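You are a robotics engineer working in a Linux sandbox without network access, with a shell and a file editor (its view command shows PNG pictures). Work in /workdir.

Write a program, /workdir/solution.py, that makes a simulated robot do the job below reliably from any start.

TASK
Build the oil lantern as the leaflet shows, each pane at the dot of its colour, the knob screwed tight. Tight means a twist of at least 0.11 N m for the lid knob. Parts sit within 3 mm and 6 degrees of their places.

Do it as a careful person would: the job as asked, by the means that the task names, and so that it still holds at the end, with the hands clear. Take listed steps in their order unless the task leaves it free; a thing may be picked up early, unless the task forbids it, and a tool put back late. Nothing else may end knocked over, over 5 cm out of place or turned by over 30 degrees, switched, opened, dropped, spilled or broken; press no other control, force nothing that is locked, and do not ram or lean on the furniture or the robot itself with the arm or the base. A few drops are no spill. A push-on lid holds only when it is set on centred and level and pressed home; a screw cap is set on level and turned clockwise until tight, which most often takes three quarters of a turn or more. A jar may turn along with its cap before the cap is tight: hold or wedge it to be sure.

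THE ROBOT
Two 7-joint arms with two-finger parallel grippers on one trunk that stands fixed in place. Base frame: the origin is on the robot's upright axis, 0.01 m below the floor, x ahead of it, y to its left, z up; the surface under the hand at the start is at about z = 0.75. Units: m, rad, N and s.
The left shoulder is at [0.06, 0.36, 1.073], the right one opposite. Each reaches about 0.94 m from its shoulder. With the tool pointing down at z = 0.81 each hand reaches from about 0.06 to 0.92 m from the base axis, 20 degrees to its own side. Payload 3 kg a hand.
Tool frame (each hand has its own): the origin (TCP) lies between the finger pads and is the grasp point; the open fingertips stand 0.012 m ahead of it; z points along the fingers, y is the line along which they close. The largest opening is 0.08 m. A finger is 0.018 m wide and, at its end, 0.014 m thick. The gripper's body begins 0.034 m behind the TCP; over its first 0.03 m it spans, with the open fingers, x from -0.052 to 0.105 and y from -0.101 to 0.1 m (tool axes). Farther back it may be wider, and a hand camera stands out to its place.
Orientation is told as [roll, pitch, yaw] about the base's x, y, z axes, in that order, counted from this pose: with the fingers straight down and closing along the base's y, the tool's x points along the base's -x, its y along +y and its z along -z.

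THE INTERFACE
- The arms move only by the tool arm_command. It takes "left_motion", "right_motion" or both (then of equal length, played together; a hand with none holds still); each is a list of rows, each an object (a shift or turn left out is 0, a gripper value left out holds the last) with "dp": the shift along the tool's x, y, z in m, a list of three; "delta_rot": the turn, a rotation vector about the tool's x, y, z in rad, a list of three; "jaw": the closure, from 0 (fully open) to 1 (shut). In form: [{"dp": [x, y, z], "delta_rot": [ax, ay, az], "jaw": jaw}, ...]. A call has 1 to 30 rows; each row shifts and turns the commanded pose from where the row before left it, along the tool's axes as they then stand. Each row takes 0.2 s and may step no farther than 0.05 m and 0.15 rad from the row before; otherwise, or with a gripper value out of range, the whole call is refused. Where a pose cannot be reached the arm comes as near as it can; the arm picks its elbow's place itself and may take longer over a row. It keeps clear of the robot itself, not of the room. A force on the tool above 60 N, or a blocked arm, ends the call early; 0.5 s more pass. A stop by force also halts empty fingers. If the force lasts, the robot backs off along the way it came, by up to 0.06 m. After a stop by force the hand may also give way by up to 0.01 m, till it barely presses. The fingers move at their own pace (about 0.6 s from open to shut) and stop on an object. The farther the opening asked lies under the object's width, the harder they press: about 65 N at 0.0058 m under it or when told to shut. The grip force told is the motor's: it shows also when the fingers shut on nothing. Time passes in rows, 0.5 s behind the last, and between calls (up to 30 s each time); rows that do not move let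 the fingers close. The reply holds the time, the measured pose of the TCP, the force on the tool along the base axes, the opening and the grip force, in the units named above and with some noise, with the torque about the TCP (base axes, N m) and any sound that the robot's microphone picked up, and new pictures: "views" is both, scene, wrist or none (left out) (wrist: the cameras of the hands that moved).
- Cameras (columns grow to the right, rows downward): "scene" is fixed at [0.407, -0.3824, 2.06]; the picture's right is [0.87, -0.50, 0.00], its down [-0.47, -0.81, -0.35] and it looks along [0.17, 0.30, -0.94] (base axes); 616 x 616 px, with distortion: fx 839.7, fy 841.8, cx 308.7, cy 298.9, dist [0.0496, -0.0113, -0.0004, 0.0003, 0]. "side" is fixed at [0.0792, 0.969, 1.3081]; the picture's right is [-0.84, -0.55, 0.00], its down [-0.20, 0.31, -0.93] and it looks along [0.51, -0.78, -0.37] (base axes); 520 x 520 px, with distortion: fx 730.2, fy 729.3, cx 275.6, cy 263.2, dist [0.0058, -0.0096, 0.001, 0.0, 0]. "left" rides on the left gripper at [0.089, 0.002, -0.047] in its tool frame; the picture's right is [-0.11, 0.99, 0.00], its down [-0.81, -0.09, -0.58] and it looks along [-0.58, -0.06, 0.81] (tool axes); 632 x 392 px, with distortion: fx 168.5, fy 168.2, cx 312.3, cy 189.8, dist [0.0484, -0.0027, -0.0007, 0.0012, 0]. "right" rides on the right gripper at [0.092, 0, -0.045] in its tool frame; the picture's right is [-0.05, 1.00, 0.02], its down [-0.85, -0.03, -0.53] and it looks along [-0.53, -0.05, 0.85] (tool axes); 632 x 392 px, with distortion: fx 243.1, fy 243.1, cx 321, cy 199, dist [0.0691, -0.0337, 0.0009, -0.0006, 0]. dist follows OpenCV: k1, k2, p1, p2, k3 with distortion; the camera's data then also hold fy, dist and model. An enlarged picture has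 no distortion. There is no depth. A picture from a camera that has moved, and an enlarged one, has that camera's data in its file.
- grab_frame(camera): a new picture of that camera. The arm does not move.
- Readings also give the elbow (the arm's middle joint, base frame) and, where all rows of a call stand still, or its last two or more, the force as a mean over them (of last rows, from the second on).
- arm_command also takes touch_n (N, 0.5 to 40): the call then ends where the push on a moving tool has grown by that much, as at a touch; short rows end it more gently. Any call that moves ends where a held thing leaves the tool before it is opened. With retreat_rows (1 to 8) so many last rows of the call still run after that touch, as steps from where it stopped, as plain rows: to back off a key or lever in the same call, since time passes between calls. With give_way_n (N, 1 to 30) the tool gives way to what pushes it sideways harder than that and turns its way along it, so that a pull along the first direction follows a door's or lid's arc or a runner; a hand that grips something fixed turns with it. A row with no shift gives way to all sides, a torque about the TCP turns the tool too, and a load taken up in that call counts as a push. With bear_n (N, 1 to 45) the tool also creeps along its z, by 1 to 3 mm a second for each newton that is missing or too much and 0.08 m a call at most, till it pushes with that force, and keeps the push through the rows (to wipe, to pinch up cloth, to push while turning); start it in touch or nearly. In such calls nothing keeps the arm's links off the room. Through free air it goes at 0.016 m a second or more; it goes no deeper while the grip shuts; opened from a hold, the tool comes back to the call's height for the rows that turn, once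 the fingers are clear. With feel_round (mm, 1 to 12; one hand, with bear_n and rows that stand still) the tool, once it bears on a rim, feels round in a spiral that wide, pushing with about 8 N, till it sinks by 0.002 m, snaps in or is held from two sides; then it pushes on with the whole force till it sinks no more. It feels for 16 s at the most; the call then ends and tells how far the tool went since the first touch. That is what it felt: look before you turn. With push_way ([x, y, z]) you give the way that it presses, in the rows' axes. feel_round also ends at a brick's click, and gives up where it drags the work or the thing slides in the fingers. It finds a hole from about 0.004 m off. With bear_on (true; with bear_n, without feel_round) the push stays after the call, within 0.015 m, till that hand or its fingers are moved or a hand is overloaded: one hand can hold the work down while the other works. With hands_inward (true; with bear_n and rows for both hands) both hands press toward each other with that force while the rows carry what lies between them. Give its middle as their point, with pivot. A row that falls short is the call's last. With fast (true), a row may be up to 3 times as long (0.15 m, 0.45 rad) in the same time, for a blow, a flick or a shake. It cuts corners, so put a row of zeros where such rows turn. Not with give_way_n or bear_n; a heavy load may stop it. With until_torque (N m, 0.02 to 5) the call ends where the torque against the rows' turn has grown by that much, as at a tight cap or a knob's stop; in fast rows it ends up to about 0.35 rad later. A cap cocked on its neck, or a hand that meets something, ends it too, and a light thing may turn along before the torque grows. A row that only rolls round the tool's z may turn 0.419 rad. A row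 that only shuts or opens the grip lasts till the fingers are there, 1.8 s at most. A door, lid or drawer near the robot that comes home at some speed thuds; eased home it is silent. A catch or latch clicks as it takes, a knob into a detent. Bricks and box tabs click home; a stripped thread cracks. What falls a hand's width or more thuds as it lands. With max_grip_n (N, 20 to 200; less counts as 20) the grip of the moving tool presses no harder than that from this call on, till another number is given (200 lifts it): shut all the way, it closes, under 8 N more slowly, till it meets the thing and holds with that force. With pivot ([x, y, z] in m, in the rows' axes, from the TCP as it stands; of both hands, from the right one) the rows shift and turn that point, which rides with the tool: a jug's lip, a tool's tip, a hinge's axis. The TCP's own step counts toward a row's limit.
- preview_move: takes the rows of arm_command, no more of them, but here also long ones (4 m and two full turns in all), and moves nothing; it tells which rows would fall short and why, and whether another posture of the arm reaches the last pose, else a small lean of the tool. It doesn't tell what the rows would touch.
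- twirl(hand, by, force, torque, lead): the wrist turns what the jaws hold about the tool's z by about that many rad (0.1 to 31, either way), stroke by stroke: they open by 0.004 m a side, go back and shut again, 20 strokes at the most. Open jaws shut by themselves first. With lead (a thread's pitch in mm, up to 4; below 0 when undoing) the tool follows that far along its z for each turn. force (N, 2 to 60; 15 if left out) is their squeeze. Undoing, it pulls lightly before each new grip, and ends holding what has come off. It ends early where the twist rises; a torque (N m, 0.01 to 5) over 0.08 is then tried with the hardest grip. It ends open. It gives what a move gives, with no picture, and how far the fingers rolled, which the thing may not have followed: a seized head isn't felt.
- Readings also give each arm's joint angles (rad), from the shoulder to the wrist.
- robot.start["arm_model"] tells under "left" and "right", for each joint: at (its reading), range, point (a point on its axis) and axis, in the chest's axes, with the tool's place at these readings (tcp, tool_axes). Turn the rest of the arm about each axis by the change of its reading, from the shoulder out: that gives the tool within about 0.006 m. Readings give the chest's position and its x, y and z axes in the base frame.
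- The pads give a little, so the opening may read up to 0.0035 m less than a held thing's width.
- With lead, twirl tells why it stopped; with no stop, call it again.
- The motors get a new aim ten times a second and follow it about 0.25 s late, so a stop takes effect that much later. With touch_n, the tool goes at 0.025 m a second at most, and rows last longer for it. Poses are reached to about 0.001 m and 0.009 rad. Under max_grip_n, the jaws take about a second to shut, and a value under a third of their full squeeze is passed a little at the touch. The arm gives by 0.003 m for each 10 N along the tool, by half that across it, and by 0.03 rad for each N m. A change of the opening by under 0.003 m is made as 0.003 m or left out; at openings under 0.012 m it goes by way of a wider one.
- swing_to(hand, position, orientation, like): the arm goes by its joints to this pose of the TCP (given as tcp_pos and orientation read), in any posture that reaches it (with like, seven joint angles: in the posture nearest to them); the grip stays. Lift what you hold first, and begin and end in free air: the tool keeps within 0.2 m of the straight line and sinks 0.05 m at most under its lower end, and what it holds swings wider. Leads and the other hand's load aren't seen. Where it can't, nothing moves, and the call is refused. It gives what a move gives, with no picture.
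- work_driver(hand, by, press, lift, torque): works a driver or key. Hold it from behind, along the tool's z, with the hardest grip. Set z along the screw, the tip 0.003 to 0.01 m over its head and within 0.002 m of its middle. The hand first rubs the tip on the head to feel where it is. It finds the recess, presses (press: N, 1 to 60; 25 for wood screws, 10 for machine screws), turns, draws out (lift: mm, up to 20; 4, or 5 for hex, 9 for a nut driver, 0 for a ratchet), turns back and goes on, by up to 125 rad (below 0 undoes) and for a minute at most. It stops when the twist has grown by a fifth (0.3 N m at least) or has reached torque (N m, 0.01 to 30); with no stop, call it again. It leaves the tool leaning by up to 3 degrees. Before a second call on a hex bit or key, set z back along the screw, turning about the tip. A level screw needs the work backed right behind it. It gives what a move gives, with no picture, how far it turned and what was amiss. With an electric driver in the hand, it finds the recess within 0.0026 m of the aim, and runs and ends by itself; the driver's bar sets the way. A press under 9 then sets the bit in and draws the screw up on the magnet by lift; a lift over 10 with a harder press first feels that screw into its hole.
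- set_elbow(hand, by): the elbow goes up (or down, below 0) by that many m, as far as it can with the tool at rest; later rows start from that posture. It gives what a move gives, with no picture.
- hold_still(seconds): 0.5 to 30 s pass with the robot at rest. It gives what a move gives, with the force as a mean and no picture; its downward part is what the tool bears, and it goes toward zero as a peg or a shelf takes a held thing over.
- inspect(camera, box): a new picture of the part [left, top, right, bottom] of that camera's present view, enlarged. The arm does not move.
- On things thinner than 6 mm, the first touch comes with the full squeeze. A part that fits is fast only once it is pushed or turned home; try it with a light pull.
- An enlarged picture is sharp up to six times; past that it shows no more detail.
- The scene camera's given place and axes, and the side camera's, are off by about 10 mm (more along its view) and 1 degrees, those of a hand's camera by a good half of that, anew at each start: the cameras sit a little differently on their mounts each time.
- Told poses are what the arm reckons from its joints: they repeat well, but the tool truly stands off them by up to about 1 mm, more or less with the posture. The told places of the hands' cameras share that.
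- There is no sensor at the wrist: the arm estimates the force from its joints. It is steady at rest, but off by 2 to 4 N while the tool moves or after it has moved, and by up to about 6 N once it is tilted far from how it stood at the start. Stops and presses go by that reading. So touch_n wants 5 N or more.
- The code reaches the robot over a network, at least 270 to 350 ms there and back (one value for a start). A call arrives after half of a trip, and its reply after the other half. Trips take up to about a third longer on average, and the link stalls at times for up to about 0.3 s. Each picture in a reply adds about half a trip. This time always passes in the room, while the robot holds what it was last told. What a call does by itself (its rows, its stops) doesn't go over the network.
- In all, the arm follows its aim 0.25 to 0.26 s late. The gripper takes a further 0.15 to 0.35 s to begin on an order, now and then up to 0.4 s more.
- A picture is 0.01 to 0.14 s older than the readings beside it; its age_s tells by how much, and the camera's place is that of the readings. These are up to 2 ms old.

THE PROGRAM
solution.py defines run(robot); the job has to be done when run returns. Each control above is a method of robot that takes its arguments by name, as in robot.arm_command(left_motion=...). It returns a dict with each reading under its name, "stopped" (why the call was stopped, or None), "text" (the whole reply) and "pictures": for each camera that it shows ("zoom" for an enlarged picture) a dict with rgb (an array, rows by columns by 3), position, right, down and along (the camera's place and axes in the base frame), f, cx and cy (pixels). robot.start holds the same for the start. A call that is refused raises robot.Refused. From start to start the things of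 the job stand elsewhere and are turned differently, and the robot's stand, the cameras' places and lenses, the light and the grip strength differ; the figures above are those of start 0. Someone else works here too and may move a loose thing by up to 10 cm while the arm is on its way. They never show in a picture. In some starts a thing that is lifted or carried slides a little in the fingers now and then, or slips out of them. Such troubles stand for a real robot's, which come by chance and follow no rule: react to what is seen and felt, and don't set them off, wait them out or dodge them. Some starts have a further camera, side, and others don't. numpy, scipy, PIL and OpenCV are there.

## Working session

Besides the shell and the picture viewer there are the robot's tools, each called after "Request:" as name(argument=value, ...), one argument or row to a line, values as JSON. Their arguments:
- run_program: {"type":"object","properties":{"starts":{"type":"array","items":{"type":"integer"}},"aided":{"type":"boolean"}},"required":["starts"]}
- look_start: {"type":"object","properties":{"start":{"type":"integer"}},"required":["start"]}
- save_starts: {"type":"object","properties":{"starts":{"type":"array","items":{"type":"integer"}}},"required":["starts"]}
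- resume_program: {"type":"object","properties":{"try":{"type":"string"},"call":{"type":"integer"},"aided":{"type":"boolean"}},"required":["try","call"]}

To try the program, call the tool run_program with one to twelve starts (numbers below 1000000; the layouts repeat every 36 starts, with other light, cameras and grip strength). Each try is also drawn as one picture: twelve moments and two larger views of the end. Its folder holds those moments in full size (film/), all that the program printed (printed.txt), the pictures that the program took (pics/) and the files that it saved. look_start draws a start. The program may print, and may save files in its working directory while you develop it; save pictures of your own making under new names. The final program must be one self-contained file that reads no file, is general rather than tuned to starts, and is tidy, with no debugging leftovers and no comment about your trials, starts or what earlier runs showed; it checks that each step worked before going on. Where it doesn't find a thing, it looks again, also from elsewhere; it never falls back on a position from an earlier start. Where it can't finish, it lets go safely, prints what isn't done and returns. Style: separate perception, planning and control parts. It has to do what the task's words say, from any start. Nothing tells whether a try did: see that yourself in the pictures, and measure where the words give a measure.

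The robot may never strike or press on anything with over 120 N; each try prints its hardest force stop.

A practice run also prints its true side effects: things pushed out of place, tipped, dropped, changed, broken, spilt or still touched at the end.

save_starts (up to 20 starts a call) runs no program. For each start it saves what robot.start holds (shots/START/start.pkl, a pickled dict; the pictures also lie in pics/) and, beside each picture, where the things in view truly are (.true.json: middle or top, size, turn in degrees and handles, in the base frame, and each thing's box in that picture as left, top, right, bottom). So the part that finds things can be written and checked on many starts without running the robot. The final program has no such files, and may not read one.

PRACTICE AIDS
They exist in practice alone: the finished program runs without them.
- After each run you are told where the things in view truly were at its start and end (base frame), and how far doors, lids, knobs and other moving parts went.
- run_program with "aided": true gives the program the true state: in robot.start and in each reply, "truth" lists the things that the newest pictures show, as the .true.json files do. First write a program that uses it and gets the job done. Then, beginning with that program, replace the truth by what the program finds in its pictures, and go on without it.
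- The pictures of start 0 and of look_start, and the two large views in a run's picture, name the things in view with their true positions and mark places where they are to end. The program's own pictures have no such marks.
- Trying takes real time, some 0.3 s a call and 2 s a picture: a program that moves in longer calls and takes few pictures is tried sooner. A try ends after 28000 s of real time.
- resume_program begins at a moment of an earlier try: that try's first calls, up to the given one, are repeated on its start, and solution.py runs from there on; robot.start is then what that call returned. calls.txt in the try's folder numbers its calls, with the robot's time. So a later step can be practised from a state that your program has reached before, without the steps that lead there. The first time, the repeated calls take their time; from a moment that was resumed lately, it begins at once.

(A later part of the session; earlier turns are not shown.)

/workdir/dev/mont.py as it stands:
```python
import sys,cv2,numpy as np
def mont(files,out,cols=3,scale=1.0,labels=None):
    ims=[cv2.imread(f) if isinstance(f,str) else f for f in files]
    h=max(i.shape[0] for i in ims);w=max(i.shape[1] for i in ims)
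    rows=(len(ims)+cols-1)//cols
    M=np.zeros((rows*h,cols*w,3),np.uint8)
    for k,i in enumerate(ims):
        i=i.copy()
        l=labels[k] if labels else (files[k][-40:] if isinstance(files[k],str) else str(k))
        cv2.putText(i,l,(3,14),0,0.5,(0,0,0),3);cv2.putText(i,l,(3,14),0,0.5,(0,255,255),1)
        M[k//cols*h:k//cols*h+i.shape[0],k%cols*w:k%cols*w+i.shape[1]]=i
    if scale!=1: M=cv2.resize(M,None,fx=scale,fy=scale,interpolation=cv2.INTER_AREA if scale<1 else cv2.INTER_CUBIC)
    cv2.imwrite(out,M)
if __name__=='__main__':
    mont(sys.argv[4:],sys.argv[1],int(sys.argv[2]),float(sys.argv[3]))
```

View /workdir/view/m1.png

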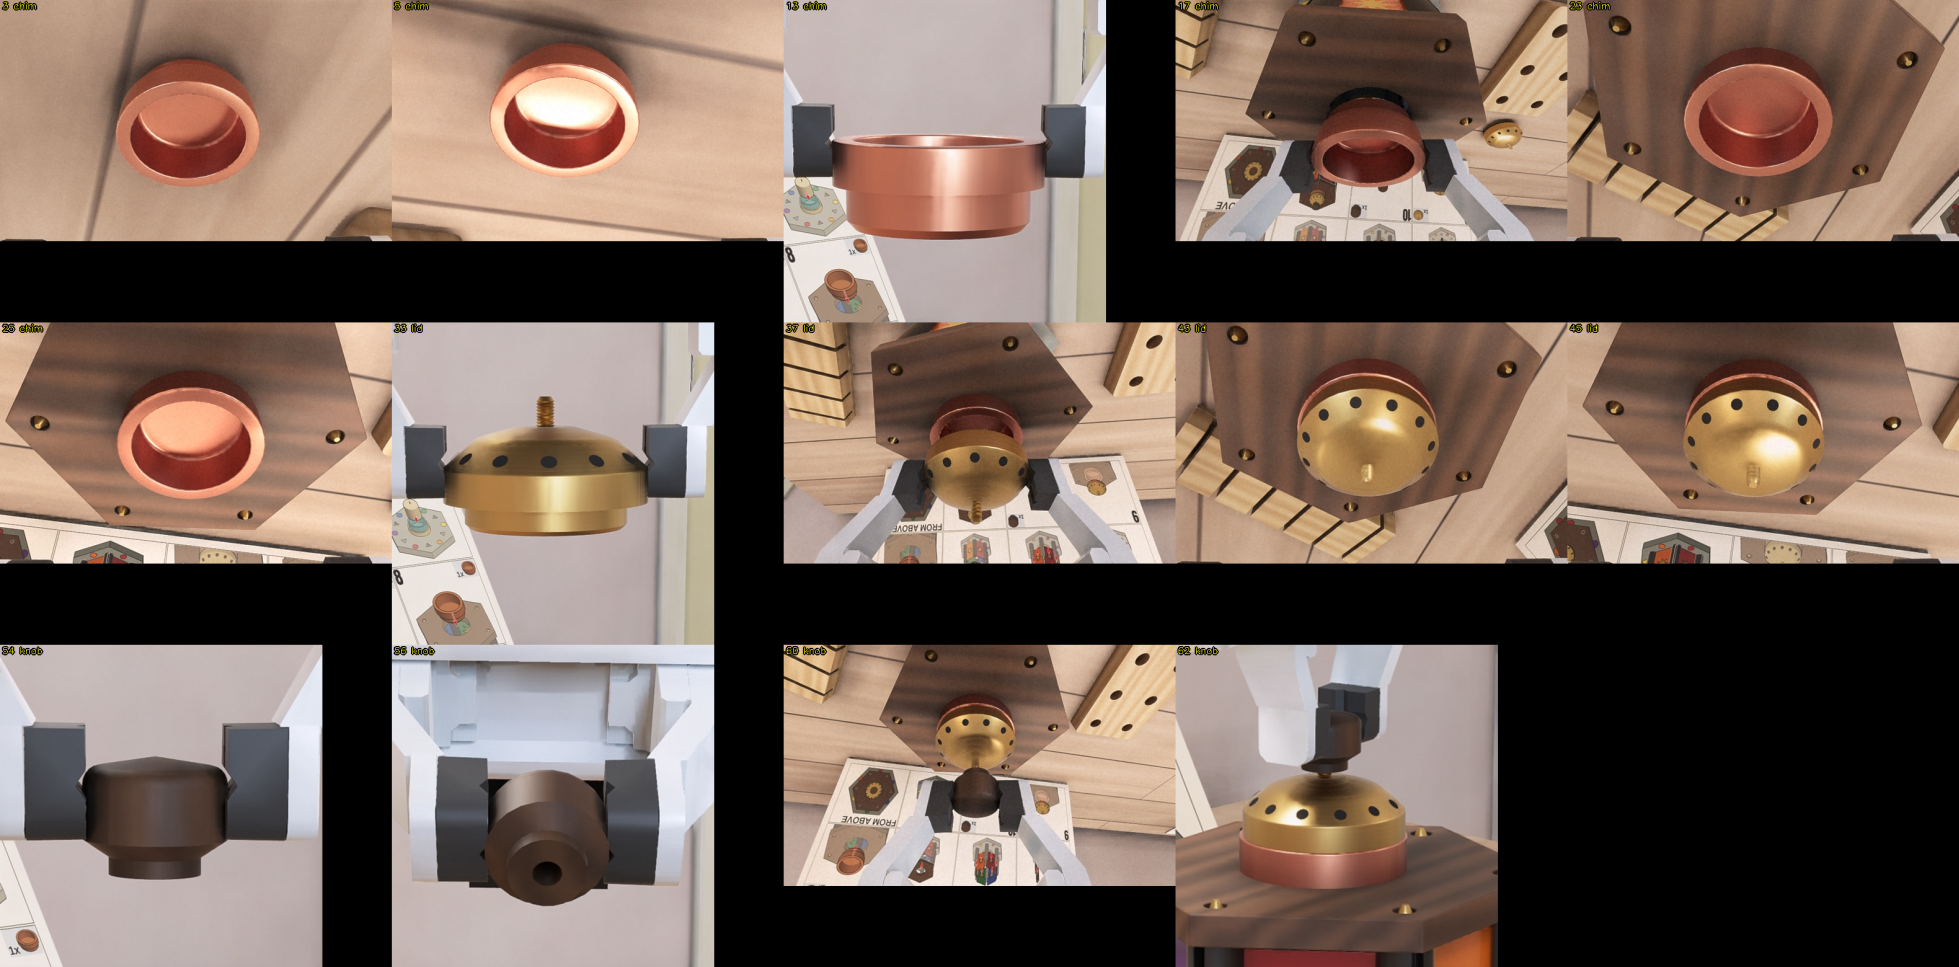

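```bash
cd /workdir && ls && ls runs dev src && cat solution.py && tail -5 runs/010_start4/calls.txt && cat dev/xl.py
```

```text
dev
pics
runs
shots
solution.py
src
start0
view
dev:
__pycache__
cal0.py
cal4.pkl
exp3.py
exp4.py
meas.py
meas2.py
mont.py
pr.sh
sheet.py
xl.py

runs:
002_start4
004_start4
005_start4
006_start4
007_start4
008_start4
009_start4
010_start4

src:
00_head.py
10_geometry.py
20_view.py
import sys,os; sys.path.insert(0,'/workdir/dev')
from xl import *
import meas as M
def run(robot):
    x=Y(robot)
    try: job(x)
    finally: x.save('x1.pkl');print(' '*3000)
def job(x):
    d=np.pi/180
    def showside(dz,rad):
        x.mv('left',([0.36,0.43,1.06+dz],Rrpy(0,0,-1.0)),still=2);x.look('side',[0.36,0.43,1.05],rad)
    BL=np.array([645.2,-78.0,755.8]);BR=np.array([645.15,-77.7,755.1])
    C=M.Pose(*pickle.load(open('/workdir/dev/cal4.pkl','rb'))['left'])
    def views(T,rad,dz):
        V=[]
        for y in (-1.5,0):
            x.mv('left',(T+(0,0,dz),Rrpy(0,0,y)),still=2,w=0.07);p=x.look('left',T,rad)['pictures']['zoom'];V.append(M.View(p,M.camera_pose(p)@C))
        return V
    x.tag='chim';R=Rrpy(0,0,0)
    x.mv('left',([0.493,0.153,0.85],R))
    V=views(np.array([0.524,0.244,0.76]),0.045,0.06)
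    def chim(x): R,r,H,f,r2,h2=27.06,21.73,21.2,18.2,22.87,11.14;return M.Pose(x[:3]*1e-3),[M.Lathe([(0,-H),(r2,-H),(r2,-h2),(R,-h2),(R,0),(r,0),(r,-f),(0,-f)],2.5)],[]
    c=M.genfit(V,chim,np.array([524,244,761.6]),[10,10,0.3],Ls=(12,12,10,10,8,8,6,4,3,2,1,1,.5))
    x.pick('left',[c[0],c[1],761.6-9+12],R,0.068);showside(0,0.04)
    x.put('left',BL+(0,0,80+10+11.3-9+12),R,10,0.068,bear=40)
    c=M.genfit(views(BL*1e-3+(0,0,.1),0.045,0.06),chim,BL+(0,0,101.3),[2,2,2])
    x.tag='lid';R=Rrpy(0,0,-0.3)
    x.pick('left',[813.6,126.9,754.2-6+12],R,0.068);showside(0,0.04)
    x.put('left',c+(0,0,8.4-6+12),R,8,0.068,bear=40)
    views(BL*1e-3+(0,0,.11),0.045,0.06);x.mv('left',(BL*1e-3+(0,0,.2),R))
    x.tag='knob';R=Rrpy(0,0,0)
    x.pick('left',[784.2,318.2,755.3-10+12],R,0.04);showside(0,0.025)
    x.mv('left',([0.36,0.43,1.1],Rrpy(0,0.9,-1.0)),still=2);x.look('side',[0.36,0.43,1.1],0.03)
    x.put('left',c+(0,0,8.4+10+15-10+12),R,9,0.04,keep=True,up=0.95)
    x.look('side',BL*1e-3+(0,0,.11),0.05)
283 553.9 s arm_command
284 555.1 s arm_command
285 555.3 s inspect
286 557.3 s arm_command
287 557.6 s inspect
"""exploration helpers"""
import numpy as np, pickle, time, os, cv2
from scipy.spatial.transform import Rotation as Rot
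D=np.diag([-1.,1,-1])
def Rrpy(r,p,y): return Rot.from_euler('xyz',[r,p,y]).as_matrix()@D
def Rz(a): return Rot.from_rotvec([0,0,a]).as_matrix()
def proj(p,X):
    X=np.atleast_2d(X)-p['position']
    x=X@p['right']/(X@p['along']);y=X@p['down']/(X@p['along'])
    if 'dist' in p:
        k1,k2,p1,p2,k3=p['dist'];r=x*x+y*y;g=1+k1*r+k2*r*r+k3*r**3
        x,y=x*g+2*p1*x*y+p2*(r+2*x*x),y*g+p1*(r+2*y*y)+2*p2*x*y
    return np.c_[p['f']*x+p['cx'],p.get('fy',p['f'])*y+p['cy']]
class X:
    def __init__(s,robot):
        s.r=robot;s.last=dict(robot.start);s.log=[('start',{},robot.start,'')];s.tag=''
    def call(s,name,**k):
        t=time.time()
        r=getattr(s.r,name)(**k)
        r['real']=time.time()-t
        s.log.append((name,k,r,s.tag))
        s.last.update(r)
        return r
    def save(s,name): pickle.dump(s.log,open(name,'wb'))
    def pose(s,h): return np.array(s.last[h+'_tcp_pos']),Rrpy(*s.last[h+'_orientation'])
    def rows(s,p0,R0,p1,R1,step=0.045,turn=0.14,jaw=None,n=None):
        rv=Rot.from_matrix(R0.T@R1).as_rotvec()
        n=n or max(1,int(np.ceil(np.linalg.norm(p1-p0)/step)),int(np.ceil(np.linalg.norm(rv)/turn)))
        out=[];R=R0
        for i in range(n):
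            row={'dp':(R.T@(p1-p0)/n).tolist(),'delta_rot':(rv/n).tolist()}
            if jaw is not None: row['jaw']=jaw
            out.append(row);R=R@Rot.from_rotvec(rv/n).as_matrix()
        return out
    def go(s,h,p,R=None,step=0.045,w=None,still=0,v=True,**k):
        p0,R0=s.pose(h);p=np.array(p,float)
        if R is None: R=R0
        rows=s.rows(p0,R0,p,R,step,jaw=None if w is None else 1-w/0.08)+[{}]*still
        for i in range(0,len(rows),30):
            r=s.call('arm_command',**{h+'_motion':rows[i:i+30]},**k)
        if v: s.show(h,p,R)
        return r
    def show(s,h,p=None,R=None):
        q,Q=s.pose(h);r=s.last
        e='' if p is None else f"err {np.round((q-p)*1e3,1)} {np.round(Rot.from_matrix(Q@R.T).as_rotvec()*1e3,0)}"
        extra=[l for l in r['text'].split('\n') if not l.startswith(('left_','right_','time_s','chest'))]
        print(len(s.log)-1,s.tag,f"t={r['time_s']} real={r['real']:.1f}",q,e,'F',r[h+'_ft_force'],'T',r[h+'_wrist_torque'],'w',r[h+'_width'],r[h+'_grasp_force'],r['stopped'],extra)
    def jaw(s,h,w,**k):
        r=s.call('arm_command',**{h+'_motion':[{'jaw':1-w/0.08}]},**k);s.show(h);return r
    def frame(s,c): return s.call('grab_frame',camera=c)['pictures'][c]
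    def zoom(s,c,pic,P,rad):
        P=np.array(P,float)
        pts=P+rad*np.array([[1,0,0],[-1,0,0],[0,1,0],[0,-1,0],[.7,.7,0],[-.7,.7,0],[.7,-.7,0],[-.7,-.7,0]])
        uv=proj(pic,pts);H,W=pic['rgb'].shape[:2]
        box=[int(max(0,uv[:,0].min())),int(max(0,uv[:,1].min())),int(min(W,uv[:,0].max()+1)),int(min(H,uv[:,1].max()+1))]
        return s.call('inspect',camera=c,box=box)['pictures']['zoom']
class Y(X):
    def __init__(s,robot):
        X.__init__(s,robot);s.cmd={h:list(s.pose(h)) for h in('left','right')}
        s.S=pickle.load(open('/workdir/shots/4/start.pkl','rb'));s.mount={}
        for h in('left','right'):
            P,R=np.array(s.S[h+'_tcp_pos']),Rrpy(*s.S[h+'_orientation']);p=s.S['pictures'][h];s.mount[h]=(R.T@(p['position']-P),R.T@np.c_[p['right'],p['down'],p['along']])
        s.n={'left':1,'right':1}
    def look(s,h,T,rad):
        q=dict(s.S['pictures'][h])
        if h in s.mount:
            P,R=s.pose(h);q['position']=P+R@s.mount[h][0];q['right'],q['down'],q['along']=(R@s.mount[h][1]).T
        T=np.array(T,float);uv=proj(q,T+rad*np.array([q['right'],-q['right'],q['down'],-q['down']]));H,W=q['rgb'].shape[:2]
        box=[int(max(0,uv[:,0].min())),int(max(0,uv[:,1].min())),int(min(W,uv[:,0].max()+1)),int(min(H,uv[:,1].max()+1))]
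        return s.call('inspect',camera=h,box=box)
    def show(s,h,p=None,R=None):
        q,Q=s.pose(h);r=s.last
        e='' if p is None else f"err {np.round((q-p)*1e3,1)} {np.round(Rot.from_matrix(Q@R.T).as_rotvec()*1e3,0)}"
        extra=[l for l in r['text'].split('\n') if not l.startswith(('left_','right_','time_s','chest','left joints','right joints'))]
        print(len(s.log)-1,s.tag,f"z={q[2]}",e,'F',r[h+'_ft_force'],'w',r[h+'_width'],r[h+'_grasp_force'],*[l.replace("the force on the tool changed by as much as was asked; the commanded pose now lies on the row's line, as far along as the tool got",'touch') for l in extra])
    def mv(s,h,*way,w=None,v=False,step=0.045,still=0,sync=True,**k):
        rows=[]
        for p,R in way:
            p=np.array(p,float);rows+=s.rows(*s.cmd[h],p,R,step,jaw=None if w is None else 1-w/0.08);s.cmd[h]=[p,R]
        rows+=[{}]*still
        for i in range(0,len(rows),30):
            r=s.call('arm_command',**{h+'_motion':rows[i:i+30]},**k)
            if r['stopped']: break
        if v or r['stopped']: s.show(h,p,R)
        q,Q=s.pose(h)
        if r['stopped'] or 'bear_n' in k: s.cmd[h]=[np.r_[p[:2],q[2]],R]
        elif sync:
            a=np.where(abs(q-p)>0.0015,1,0.2)
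            s.cmd[h]=[p+a*(q-p),R@Rot.from_rotvec(0.2*Rot.from_matrix(R.T@Q).as_rotvec()).as_matrix()]
        return r
    def pick(s,h,p,R,w,up=0.93,grip=40):
        p=np.array(p)*1e-3;c=s.cmd[h]
        s.mv(h,([*c[0][:2],max(up,c[0][2])],c[1]),([*p[:2],up],R),w=w)
        s.mv(h,(p+(0,0,0.03),R));s.mv(h,(p,R),step=0.01)
        s.jaw(h,0,max_grip_n=grip)
        s.mv(h,(p+(0,0,0.02),R),step=0.005);s.mv(h,([*p[:2],up],R))
    def put(s,h,p,R,depth,w,up=0.93,bear=None,keep=False):
        p=np.array(p)*1e-3
        s.mv(h,([*p[:2],up],R));s.mv(h,(p+(0,0,depth*1e-3+0.02),R));s.mv(h,(p+(0,0,depth*1e-3+0.004),R),still=1)
        s.look(h,p-(0,0,0.01),0.07)
        s.mv(h,(p-(0,0,0.008),R),step=0.003,touch_n=6,v=True)
        if s.pose(h)[0][2]>p[2]+0.003 and not keep:
            s.mv(h,tuple(s.cmd[h]),still=2,bear_n=10,feel_round=3,v=True)
        if bear: s.mv(h,tuple(s.cmd[h]),still=6,bear_n=bear,v=True)
        if keep: return
        s.call('arm_command',**{h+'_motion':[{'jaw':1-w/0.08}]})
        s.mv(h,([*s.cmd[h][0][:2],up],R))
```

```bash
cd /workdir && cat src/00_head.py src/10_geometry.py src/20_view.py
```

```text
"""Builds the oil lantern with two arms.

Geometry    poses, and models of the kit's parts
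Perception  finds parts by fitting the models' edges to pictures
Planning    arm kinematics, clearance, choice of grips and ways
Control     moves an arm, grips, feels and presses
Job         the leaflet's steps, each checked before the next
"""
import itertools

import cv2
import numpy as np
from scipy import ndimage
from scipy.optimize import linear_sum_assignment
from scipy.spatial.transform import Rotation

MM = 0.001
DEG = np.pi / 180
SIXTH = np.pi / 3
EX, EY, UP = np.eye(3)
HANDS = ("left", "right")


class Trouble(Exception):
    """Something did not work out; the text tells what."""


# ---------------------------------------------------------------------------
# Geometry
# ---------------------------------------------------------------------------

def rot(vector):
    return Rotation.from_rotvec(vector).as_matrix()


def rotvec(matrix):
    return Rotation.from_matrix(matrix).as_rotvec()


def norm(vectors):
    return np.linalg.norm(vectors, axis=-1)


def unit(vectors):
    return vectors / np.maximum(norm(vectors), 1e-12)[..., None]


def heading(angle):
    """Level unit vectors at these angles."""
    return np.stack([np.cos(angle), np.sin(angle), np.zeros_like(angle)], axis=-1)


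def bearing(vector):
    return np.arctan2(vector[..., 1], vector[..., 0])


def wrap(angle, period=2 * np.pi):
    return (angle + period / 2) % period - period / 2


def level(vector):
    return vector * (1, 1, 0)


class Pose:
    """A frame: its origin p, and its axes as the columns of R."""

    def __init__(self, p=(0, 0, 0), R=None):
        self.p = np.array(p, float)
        self.R = np.eye(3) if R is None else np.array(R, float)

    @classmethod
    def upright(cls, p, yaw=0.0):
        return cls(p, rot(UP * yaw))

    def __matmul__(self, other):
        return Pose(self(other.p), self.R @ other.R)

    def __call__(self, points):
        return np.asarray(points) @ self.R.T + self.p

    def local(self, points):
        return (np.asarray(points) - self.p) @ self.R

    def inverse(self):
        return Pose(-self.p @ self.R, self.R.T)

    def shifted(self, by):
        return Pose(self.p + by, self.R)

    def turned(self, vector, about=None):
        about = self.p if about is None else about
        turn = rot(vector)
        return Pose(about + turn @ (self.p - about), turn @ self.R)

    def toward(self, other, share):
        turn = rotvec(self.R.T @ other.R)
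        return Pose(self.p + share * (other.p - self.p), self.R @ rot(share * turn))

    def angle_to(self, other):
        return norm(rotvec(self.R.T @ other.R))

    @property
    def yaw(self):
        return bearing(self.R[:, 0])

    @property
    def lean(self):
        return np.arccos(np.clip(self.R[2, 2], -1, 1))


def ring(count, radius, start=0.0):
    """Points spaced evenly round a circle, as x and y."""
    return radius * heading(start + np.arange(count) * 2 * np.pi / count)[:, :2]


def line_edge(a, b, step):
    """Points along a straight edge, each with the edge's direction."""
    a, b = np.array(a, float), np.array(b, float)
    count = max(1, int(norm(b - a) / step))
    shares = (np.arange(count) + 1.0) / (count + 1)
    return np.hstack([a + shares[:, None] * (b - a), np.tile(unit(b - a), (count, 1))])


def circle_edge(centre, radius, step):
    count = max(8, int(2 * np.pi * radius / step))
    angles = np.arange(count) * 2 * np.pi / count
    return np.hstack([centre + radius * heading(angles), heading(angles + np.pi / 2)])


def loop_edge(corners, step):
    return np.vstack([line_edge(a, b, step) for a, b in zip(corners, np.roll(corners, -1, 0))])


def at_height(outline, z):
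    return np.column_stack([outline, np.full(len(outline), z)])


def within(outline, points):
    """Which of the plane points lie inside the polygon."""
    x, y = points[..., 0], points[..., 1]
    inside = np.zeros(x.shape, bool)
    for (x0, y0), (x1, y1) in zip(outline, np.roll(outline, -1, 0)):
        if y0 != y1:
            inside ^= ((y0 > y) != (y1 > y)) & (x < x0 + (y - y0) * (x1 - x0) / (y1 - y0))
    return inside


class Lathe:
    """A round solid; its profile of (radius, height) runs from the axis back to the axis."""

    def __init__(self, profile, step, smooth=()):
        self.profile, self.step = np.array(profile, float), step
        self.rims = [circle_edge(UP * z, r, step) for i, (r, z) in enumerate(self.profile)
                     if r > 0 and i not in smooth]

    def holds(self, points):
        return within(self.profile, np.stack([norm(points[..., :2]) + 1e-6, points[..., 2]], -1))

    def edges(self, eye):
        flanks = []
        for (r0, z0), (r1, z1) in zip(self.profile, self.profile[1:]):
            if z1 - z0 > self.step:
                cosine = (r0 + (r1 - r0) * (eye[2] - z0) / (z1 - z0)) / max(norm(eye[:2]), 1e-6)
                if abs(cosine) < 1:
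                    for way in heading(bearing(eye) + np.array([-1, 1]) * np.arccos(cosine)):
                        flanks.append(line_edge(way * r0 + UP * z0, way * r1 + UP * z1, self.step))
        return np.vstack(self.rims + flanks)


class Prism:
    """A polygon drawn out from low to high along z; order swaps the axes round."""

    def __init__(self, outline, low, high, step, side_step=None, order=(0, 1, 2)):
        self.outline, self.low, self.high = np.array(outline, float), low, high
        self.order = list(order)
        foot, top = at_height(self.outline, low), at_height(self.outline, high)
        lines = [loop_edge(foot, step), loop_edge(top, step)]
        lines += [line_edge(a, b, side_step or step) for a, b in zip(foot, top)]
        self.lines = np.vstack(lines)[:, self.order + [3 + i for i in order]]

    def holds(self, points):
        points = points[..., self.order]
        inside = (points[..., 2] > self.low) & (points[..., 2] < self.high)
        inside[inside] = within(self.outline, points[inside])
        return inside

    def edges(self, eye):
        return self.lines


# ---------------------------------------------------------------------------
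# Perception
# ---------------------------------------------------------------------------

def camera_pose(picture):
    axes = np.column_stack([picture["right"], picture["down"], picture["along"]])
    return Pose(picture["position"], rot(rotvec(axes)))


class View:
    """A picture with its lens and the best known pose of its camera."""

    def __init__(self, picture, pose, camera=None, tool=None):
        self.picture, self.pose, self.camera, self.tool = picture, pose, camera, tool
        self.rgb = np.asarray(picture["rgb"])
        self.size = np.array(self.rgb.shape[1::-1])
        self.focal = np.array([picture["f"], picture.get("fy", picture["f"])])
        self.middle = np.array([picture["cx"], picture["cy"]])
        self.dist = np.array(picture.get("dist", np.zeros(5)), float)
        self.kept = {}

    def project(self, points):
        local = self.pose.local(points)
        flat = local[..., :2] / np.maximum(local[..., 2:], 1e-3)
        if self.dist.any():
            k1, k2, p1, p2, k3 = self.dist
            x, y = flat[..., 0], flat[..., 1]
            r2 = np.minimum(x * x + y * y, 2.5)
            gain = 1 + r2 * (k1 + r2 * (k2 + r2 * k3))
            flat = np.stack([x * gain + 2 * p1 * x * y + p2 * (r2 + 2 * x * x),
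                             y * gain + p1 * (r2 + 2 * y * y) + 2 * p2 * x * y], -1)
        return flat * self.focal + self.middle

    def rays(self, pixels):
        flat = (np.array(pixels, float).reshape(-1, 1, 2) - self.middle) / self.focal
        flat = cv2.undistortPoints(flat, np.eye(3), self.dist)[:, 0]
        return unit(at_height(flat, 1.0) @ self.pose.R.T)

    def on_level(self, pixels, z):
        rays = self.rays(pixels)
        return self.pose.p + rays * (z - self.pose.p[2]) / rays[:, 2:]

    def shows(self, points, margin=3):
        pixels = self.project(points)
        return np.all((pixels > margin) & (pixels < self.size - 1 - margin), axis=-1)

    def pixel_size(self, point):
        """How much of the world one pixel spans at this point."""
        return max(self.pose.local(point)[2], 0.03) / self.focal[0]

    def sample(self, image, points):
        pixels = self.project(points).astype(np.float32)
        grid = pixels.reshape(-1, pixels.shape[-2], 2)
        values = cv2.remap(image, grid, None, cv2.INTER_LINEAR, borderMode=cv2.BORDER_REPLICATE)
        return values.reshape(pixels.shape[:-1] + image.shape[2:])

    def colours(self, points):
        return self.sample(self.rgb, points).astype(float)

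    def tones(self, blur):
        """The picture's logarithm, smoothed: edges count alike in light and shade."""
        key = ("tones", round(max(blur, 0.7), 1))
        if key not in self.kept:
            tones = np.log(self.rgb.astype(np.float32) + 40)
            self.kept[key] = cv2.GaussianBlur(tones, (0, 0), key[1])
```

```bash
cd /workdir && cat dev/meas.py dev/meas2.py dev/exp3.py dev/exp4.py
```

```text
import sys,pickle; sys.path.insert(0,'/workdir/dev')
for f in('00_head','10_geometry','20_view'): exec(open(f'/workdir/src/{f}.py').read())
from mont import mont
np.set_printoptions(precision=3,suppress=True,linewidth=170)
def visible(solids,E,eye):
    d=unit(eye-E[:,:3]);t=np.r_[np.arange(0.6,6,0.6),np.arange(6,120,1.5)]
    P=E[:,None,:3]+d[:,None]*t[:,None]
    hid=np.zeros(len(E),bool)
    for s in solids: hid|=s.holds(P).any(1)
    return ~hid
def offsets(v,P,T,L):
    n=unit(np.cross(T,P-v.pose.p));px=v.pixel_size(P.mean(0));L=max(L,2.5*px)
    t=np.arange(-L,L+1e-9,px/2);im=v.tones(0.8)
    prof=sum(v.sample(im,P[:,None]+n[:,None]*t[:,None]+T[:,None]*a*px) for a in(-2,-1,0,1,2))/5
    g=norm(prof[:,2:]-prof[:,:-2]);t=t[1:-1]
    pk=(g[:,1:-1]>=g[:,:-2])&(g[:,1:-1]>g[:,2:])
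    sc=np.where(pk,np.sqrt(g[:,1:-1])*np.exp(-(t[1:-1]/L)**2),0);k=sc.argmax(1)+1;i=np.arange(len(P))
    a,b,c=g[i,k-1],g[i,k],g[i,k+1]
    off=t[k]+px/2*0.5*(a-c)/np.minimum(a-2*b+c,-1e-9)
    ok=(sc.max(1)>0)&(b>0.025)&v.shows(P,6)
    return n,off,ok
def genfit(views,model,x0,sig,Ls=(4,3,2,1.5,1,0.7,0.5,0.5),camfun=None,draw=None):
    """model(x)->(pose,solids,marks) in mm"""
    x=np.array(x0,float);sig=np.array(sig,float)
    def pts(x,v,eye=None):
        pose,solids,marks=model(x)
        vp=v.pose if camfun is None else v.pose@camfun(x)
        eye=pose.local(vp.p)/MM
        E=np.vstack([s.edges(eye) for s in solids]+marks)
        return pose(E[:,:3]*MM),E[:,3:]@pose.R.T,E,eye,solids,vp
    for L in Ls:
        J=[];r=[];D=[]
        for v in views:
            P,T,E,eye,solids,vp=pts(x,v);vis=visible(solids,E,eye)
            w=View(v.picture,vp);w.kept=v.kept
            n,off,ok=offsets(w,P,T,L*MM);ok&=vis
            cols=[]
            for j in range(len(x)):
                for h in(1e-5,-1e-5):
                    x2=x.copy();x2[j]+=h;q=pts(x2,v)
                    if len(q[0])==len(P): break
                cols.append(((vp(q[5].local(q[0]))-P)*n).sum(1)/h)
            J.append(np.array(cols).T[ok]/MM);r.append(off[ok]/MM);D.append((w,P[vis],(P+n*off[:,None])[ok]))
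        rs=r;J=np.vstack(J);r=np.concatenate(r);dx=np.zeros(len(x))
        for s in np.geomspace(L/2,max(L/8,0.12),8):
            w=1/(1+((r-J@dx)/s)**2)**2/0.3**2
            H=J.T@(J*w[:,None])+np.diag(1/sig**2)
            dx=np.linalg.solve(H,J.T@(w*r)-(x-x0)/sig**2)
        x+=dx
    print(x,'n',len(r),'med',np.median(abs(r)).round(3))
    if draw is not None:
        for w,P,Q in D:
            im=w.rgb[...,::-1].copy()
            for u in w.project(P): cv2.circle(im,tuple(np.round(u*8).astype(int)),8,(0,255,0),-1,cv2.LINE_AA,3)
            draw.append(im)
    return x
def load(f):
    L=pickle.load(open(f,'rb'));V={}
    for n,k,r,t in L:
        if n=='inspect': p=r['pictures']['zoom'];V.setdefault(t,[]).append(View(p,camera_pose(p),k['camera']))
    return V
def base(x):
    rs,rt,rd,dd,rr,rh=x[4:10]
    marks=[circle_edge(np.r_[c,0],dd,3) for c in ring(6,rd,SIXTH/2)]+[circle_edge(np.zeros(3),rr,4),loop_edge(at_height(ring(6,rh),0),6)]
    marks+=[loop_edge(at_height(c+ring(3,rt,k*SIXTH+np.pi),0),3) for k,c in enumerate(ring(6,rs))]
    return Pose.upright(x[:3]*MM,x[3]*DEG),[],marks
cf=lambda x:Pose(x[10:13]*MM,rot(x[13:16]*DEG))
if __name__=='__main__':
    V=load('/workdir/runs/006_start4/x1.pkl');dr=[];C={}
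    for h,c0 in(('right',[-6.4,1.6,8,-.45,.8,-.55]),('left',[0]*6)):
        x=genfit(V['cal_'+h],base,np.r_[645.2,-78,756,-33.4,57.8,8.2,63,7,26.5,83,c0],[20]*4+[1]*6+[10]*3+[2]*3,Ls=(8,8,6,4,3,2,1,.6,.6),camfun=cf,draw=dr)
        C[h]=cf(x)
        for v in V['cal_'+h]:
            genfit([v],base,x,[5]*4+[1e-4]*12,Ls=(.8,.6),camfun=cf)
    pickle.dump({h:(c.p,c.R) for h,c in C.items()},open('/workdir/dev/cal4.pkl','wb'))
    mont(dr[::2],'/workdir/view/m1.png',3,0.8)
from meas import *
V=load('/workdir/runs/006_start4/x1.pkl');C={h:Pose(*c) for h,c in pickle.load(open('/workdir/dev/cal4.pkl','rb')).items()}
for vs in V.values():
    for v in vs: v.pose=v.pose@C[v.camera]
def tri(vs,px):
    A=0;b=0
    for v,u in zip(vs,px):
        d=v.rays([u])[0];M=np.eye(3)-np.outer(d,d);A=A+M;b=b+M@v.pose.p
    return np.linalg.solve(A,b)/MM
if __name__=='__main__':
  dr=[]
  def cupm(x): R,r,H,f=x[3:7];return Pose(x[:3]*MM),[Lathe([(0,-H),(R,-H),(R,0),(r,0),(r,-f),(0,-f)],2.5)],[]
  def cyl(x): R,H=x[3:5];return Pose(x[:3]*MM),[Lathe([(0,-H),(R,-H),(R,0),(0,0)],2)],[]
  def chim(x): R,r,H,f,r2,h2=x[3:9];return Pose(x[:3]*MM),[Lathe([(0,-H),(r2,-H),(r2,-h2),(R,-h2),(R,0),(r,0),(r,-f),(0,-f)],2.5)],[]
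  def run(tag,m,x0,sig,k=0,**kw):
    d=[];print(tag,end=' ');genfit(V[tag],m,np.array(x0,float)+np.random.default_rng(0).random(len(x0))*0.01,sig,draw=d,**kw);dr.extend(d[i] for i in np.atleast_1d(k))
  run('dish',cupm,[801,47,754,26,23,15,12],[3]*7)
  run('cup',cupm,[685,204,761,22,19,22,19],[3]*7)
  run('candle',cyl,[800,-356,766,18,27],[3]*5)
  k=tri(V['knob'],[((682-474)/.75,(1030-876)/.75),((1197-948)/.75,(1037-876)/.75),((1657-1422)/.75,(1076-876)/.75)]);print(k)
  run('knob',cyl,[*k,11.5,k[2]-739],[3]*5)
  k=tri(V['chim'],[(245/.75,(1356-1168)/.75),((700-474)/.75,(1346-1168)/.75),((1195-948)/.75,(1378-1168)/.75)]);print(k)
  run('chim',chim,[*k,26,21,k[2]-739,18,23,12],[3]*9,k=[0,2])
  def crown(x): R,r,rp,rh,H=x[4:9];return Pose.upright(x[:3]*MM,x[3]*DEG),[Prism(ring(6,R),-H,0,5)],[circle_edge(np.zeros(3),r,3)]+[circle_edge(np.r_[c,0],rh,2) for c in ring(6,rp)]
  run('crown',crown,[497,-344,749,-115,71,23,58,3.5,10],[3]*9)
  def post(x):
    R,g,w,pr,ph,pt,pH=x[4:11];o=[]
    for a in np.arange(3)*120*DEG:
        M=rot(UP*a)[:2,:2];e=np.sqrt(R*R-w*w)
        o+=[M@q for q in[(e,-w),(g,-w),(g,w),(e,w)]]+[M@(R*heading(np.array(b*DEG))[:2]) for b in(45,75)]
    return Pose.upright(x[:3]*MM,x[3]*DEG),[Prism(o,-78,0,1,6),Lathe([(0,0),(pr,0),(pr,ph),(pt,pH),(0,pH)],1,smooth=(2,))],[]
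  run('posttop',post,[630,102,837,-31,9.5,4.5,2,2.9,9,1,14],[2,2,2,5]+[1]*7,k=[0,1,3],Ls=(2,2,1.5,1,.7,.5,.4))
  def pane(x):
    W,T,H,c=x[6:10];o=[(-W+c,0),(W-c,0),(W,-c),(W,-55),(-W,-55),(-W,-c)]
    return Pose.upright(x[:3]*MM,x[3]*DEG)@Pose(R=rot(np.r_[x[4:6],0]*DEG)),[Prism(o,-T,T,2.5,1,order=(0,2,1))],[]
  run('pane',pane,[516,-187,821,53,0,0,24.7,1.5,77,2],[3,3,3,2,3,1,1,1,1,1],k=[1])
  run('pane2',pane,[650,-287,821,53,0,0,24.7,1.5,77,2],[3,3,3,2,3,1,1,1,1,1],k=[])
  def lid(x):
    R,h,rd,zd,dd,sl,sr,z0,z1=x[4:13];m=[]
    for a in np.arange(12)*30*DEG:
        P=Pose.upright((0,0,0),a)@Pose((rd,0,zd),rot(EY*sl*DEG));e=circle_edge(np.zeros(3),dd,1.3);m.append(np.c_[P(e[:,:3]),e[:,3:]@P.R.T])
    return Pose.upright(x[:3]*MM,x[3]*DEG),[Lathe([(0,-h),(R,-h),(R,0),(0,0)],2.5),Lathe([(0,z0),(sr,z0),(sr,z1),(0,z1)],1)],m
  k=tri(V['lid'],[(230/.75,(508-292)/.75),((710-474)/.75,(498-292)/.75),((1169-948)/.75,(505-292)/.75)]);print('stud top',k)
  k2=tri(V['lid'],[(230/.75,(490-292)/.75),((708-474)/.75,(480-292)/.75),((1170-948)/.75,(486-292)/.75)]);print('stud foot',k2)
  d=V['lid'][0].on_level([(205/.75,(390-292)/.75)],.753)[0]/MM;print(d-k)
  run('lid',lid,[k[0],k[1],750,bearing(d-k)/DEG,26,4,23,3,1.8,45,2.3,k2[2]-750,k[2]-750],[2,2,4,5,2,2,2,2,1,10,1,3,3],k=[0],Ls=(3,2,2,1.5,1,.7,.5,.4))
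  mont(dr,'/workdir/view/m1.png',3,1)
import sys,os; sys.path.insert(0,'/workdir/dev')
from xl import *
def run(robot):
    x=Y(robot)
    try: job(x)
    finally: x.save('x1.pkl');print(' '*3000)
def job(x):
    d=np.pi/180
    def showside(dz,rad):
        x.mv('left',([0.36,0.43,1.06+dz],Rrpy(0,0,-1.0)),still=2);x.look('side',[0.36,0.43,1.05],rad)
    BL=np.array([645.2,-78.0,755.8]);BR=np.array([645.15,-77.7,755.1])
    x.tag='dish';R=Rrpy(0,-0.15,-0.4)
    x.pick('left',[799.9,46.8,740.2+7+12],R,0.066);showside(0,0.045)
    x.put('left',BL+(-1.4,.6,-5+7+12),R,5,0.066)
    x.tag='cup';R=Rrpy(0,0,-1.77)
    x.pick('left',[685.1,203.3,761.7-9+12],R,0.06)
    x.put('left',BL+(0,0,-5+3+22.4-9+12),R,12,0.06)
    x.mv('left',([0.45,0.3,0.95],Rrpy(0,0,0)))
    x.tag='candle';R=Rrpy(0,0,0)
    x.pick('right',[800,-356.4,769.5-8+12],R,0.05)
    x.put('right',BR+(0,0,-5+6+30.5-8+12),R,20,0.05)
    x.mv('right',([0.45,-0.3,0.95],Rrpy(0,0,0)))
    posts=[(722.5,83.7,84),(630.6,101.9,-31.5),(676.5,92.7,169),(732.5,131.7,-171),(686.5,140.7,62),(640.5,149.7,-158)]
    for k,(px,py,yaw) in enumerate(posts):
        x.tag=f'post{k}'
        y=(yaw+60)%60-60
        x.pick('left',[px,py,839-11],Rrpy(0,0,y*d),0.034,up=0.96)
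        if k==0: showside(0.07,0.02);x.look('side',[0.36,0.43,1.12],0.1)
        a=-34.0+60*k
        turn=(a-yaw+60)%120-60
        x.put('left',BL+(57.85*np.cos(a*d),57.85*np.sin(a*d),80-11),Rrpy(0,0,(y+turn)*d),14,0.034,up=0.96,bear=25)
    x.mv('left',([0.45,0.3,0.95],Rrpy(0,0,0)))
    x.look('scene',BL*1e-3+(0,0,.04),0.11);x.look('side',BL*1e-3+(0,0,.04),0.11);x.look('scene',[.68,.117,.76],0.09)
import sys,os; sys.path.insert(0,'/workdir/dev')
from xl import *
def run(robot):
    x=Y(robot)
    try: job(x)
    finally: x.save('x1.pkl');print(' '*3000)
def job(x):
    d=np.pi/180
    def showside(dz,rad):
        x.mv('left',([0.36,0.43,1.06+dz],Rrpy(0,0,-1.0)),still=2);x.look('side',[0.36,0.43,1.05],rad)
    park=lambda h:x.mv(h,([0.4,0.3 if h=='left' else -0.4,1.0],Rrpy(0,0,0)))
    BL=np.array([645.2,-78.0,755.8]);BR=np.array([645.15,-77.7,755.1])
    park('right')
    x.tag='dish';R=Rrpy(0,-0.15,-0.4)
    x.pick('left',[799.9,46.8,740.2+7+12],R,0.066)
    x.put('left',BL+(-1.4,.6,-4+7+12),R,4,0.066)
    x.tag='cup';R=Rrpy(0,-0.3,-1.77);o=-R[:,2]*8*(1,1,0)
    x.pick('left',o+[685.1,203.3,761.7-8+12],R,0.06)
    x.put('left',BL+o+(0,0,-4+3+22.4-8+12),R,12,0.06)
    park('left')
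    x.tag='candle';R=Rrpy(0,0,0)
    x.pick('right',[800,-356.4,769.5-8+12],R,0.05)
    x.put('right',BR+(0,0,-4+6+30.5-8+12),R,20,0.05)
    park('right')
    posts=[(722.5,83.7,84),(630.6,101.9,-31.5),(676.5,92.7,169),(732.5,131.7,-171),(686.5,140.7,62),(640.5,149.7,-158)]
    for k,(px,py,yaw) in enumerate(posts):
        x.tag=f'post{k}'
        y=(yaw+60)%60-60
        x.pick('left',[px,py,839-11],Rrpy(0,0,y*d),0.034,up=0.96)
        if k==0: showside(0.07,0.02);x.look('side',[0.36,0.43,1.11],0.07)
        a=-34.0+60*k
        turn=(a-yaw+60)%120-60
        x.put('left',BL+(57.85*np.cos(a*d),57.85*np.sin(a*d),80-11),Rrpy(0,0,(y+turn)*d),13,0.034,up=0.96)
    park('left')
    # dots: green -4, blue 56?, read off the scene picture
    panes=[('yellow',515.7,-187.3,-124.3),('green',542.2,-207.2,-64.3),('orange',569,-227.2,175.7),('blue',595.8,-247.2,-4.3),('red',622.7,-267.3,115.7),('purple',649.7,-287.4,55.7)]
    for n,px,py,a in panes:
        x.tag=n
        x.pick('right',[px,py,820.3-6],Rrpy(0,0,53*d),0.016,up=0.95)
        y=(a+90+45)%180-45
        x.put('right',BR+(50.1*np.cos(a*d),50.1*np.sin(a*d),77-6),Rrpy(0,0,y*d),80,0.016,up=0.95)
    x.tag='crown';x.look('side',BL*1e-3+(0,0,.05),0.1)
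    a=-115.4+30+180;r=43
    x.pick('right',[497+r*np.cos(a*d),-344.15+r*np.sin(a*d),739+1.5+12],Rrpy(0,0,(a-90)*d),0.05,grip=200)
    a=-34.3+30+120
    x.put('right',BR+(r*np.cos(a*d),r*np.sin(a*d),80+1.5+12),Rrpy(0,0,(a-90)*d),13,0.05)
    park('right')
    x.tag='chim';R=Rrpy(0,0,0)
    x.pick('left',[493,153.1,761.6-9+12],R,0.068);showside(0,0.04)
    x.put('left',BL+(0,0,80+10+11.3-9+12),R,10,0.068,bear=40)
    x.tag='lid';R=Rrpy(0,0,-0.3)
    x.pick('left',[813.6,126.9,754.2-6+12],R,0.068);showside(0,0.04)
    x.put('left',BL+(0,0,80+10+11.3+8.4-6+12),R,8,0.068,bear=40)
    x.tag='knob';R=Rrpy(0,0,0)
    x.pick('left',[784.2,318.2,755.3-10+12],R,0.04);showside(0,0.025)
    x.mv('left',([0.36,0.43,1.1],Rrpy(0,0.9,-1.0)),still=2);x.look('side',[0.36,0.43,1.1],0.03)
    x.put('left',BL+(0,0,80+10+11.3+8.4+10+15-10+12),R,9,0.04,keep=True,up=0.95)
    x.look('side',BL*1e-3+(0,0,.11),0.05)
```

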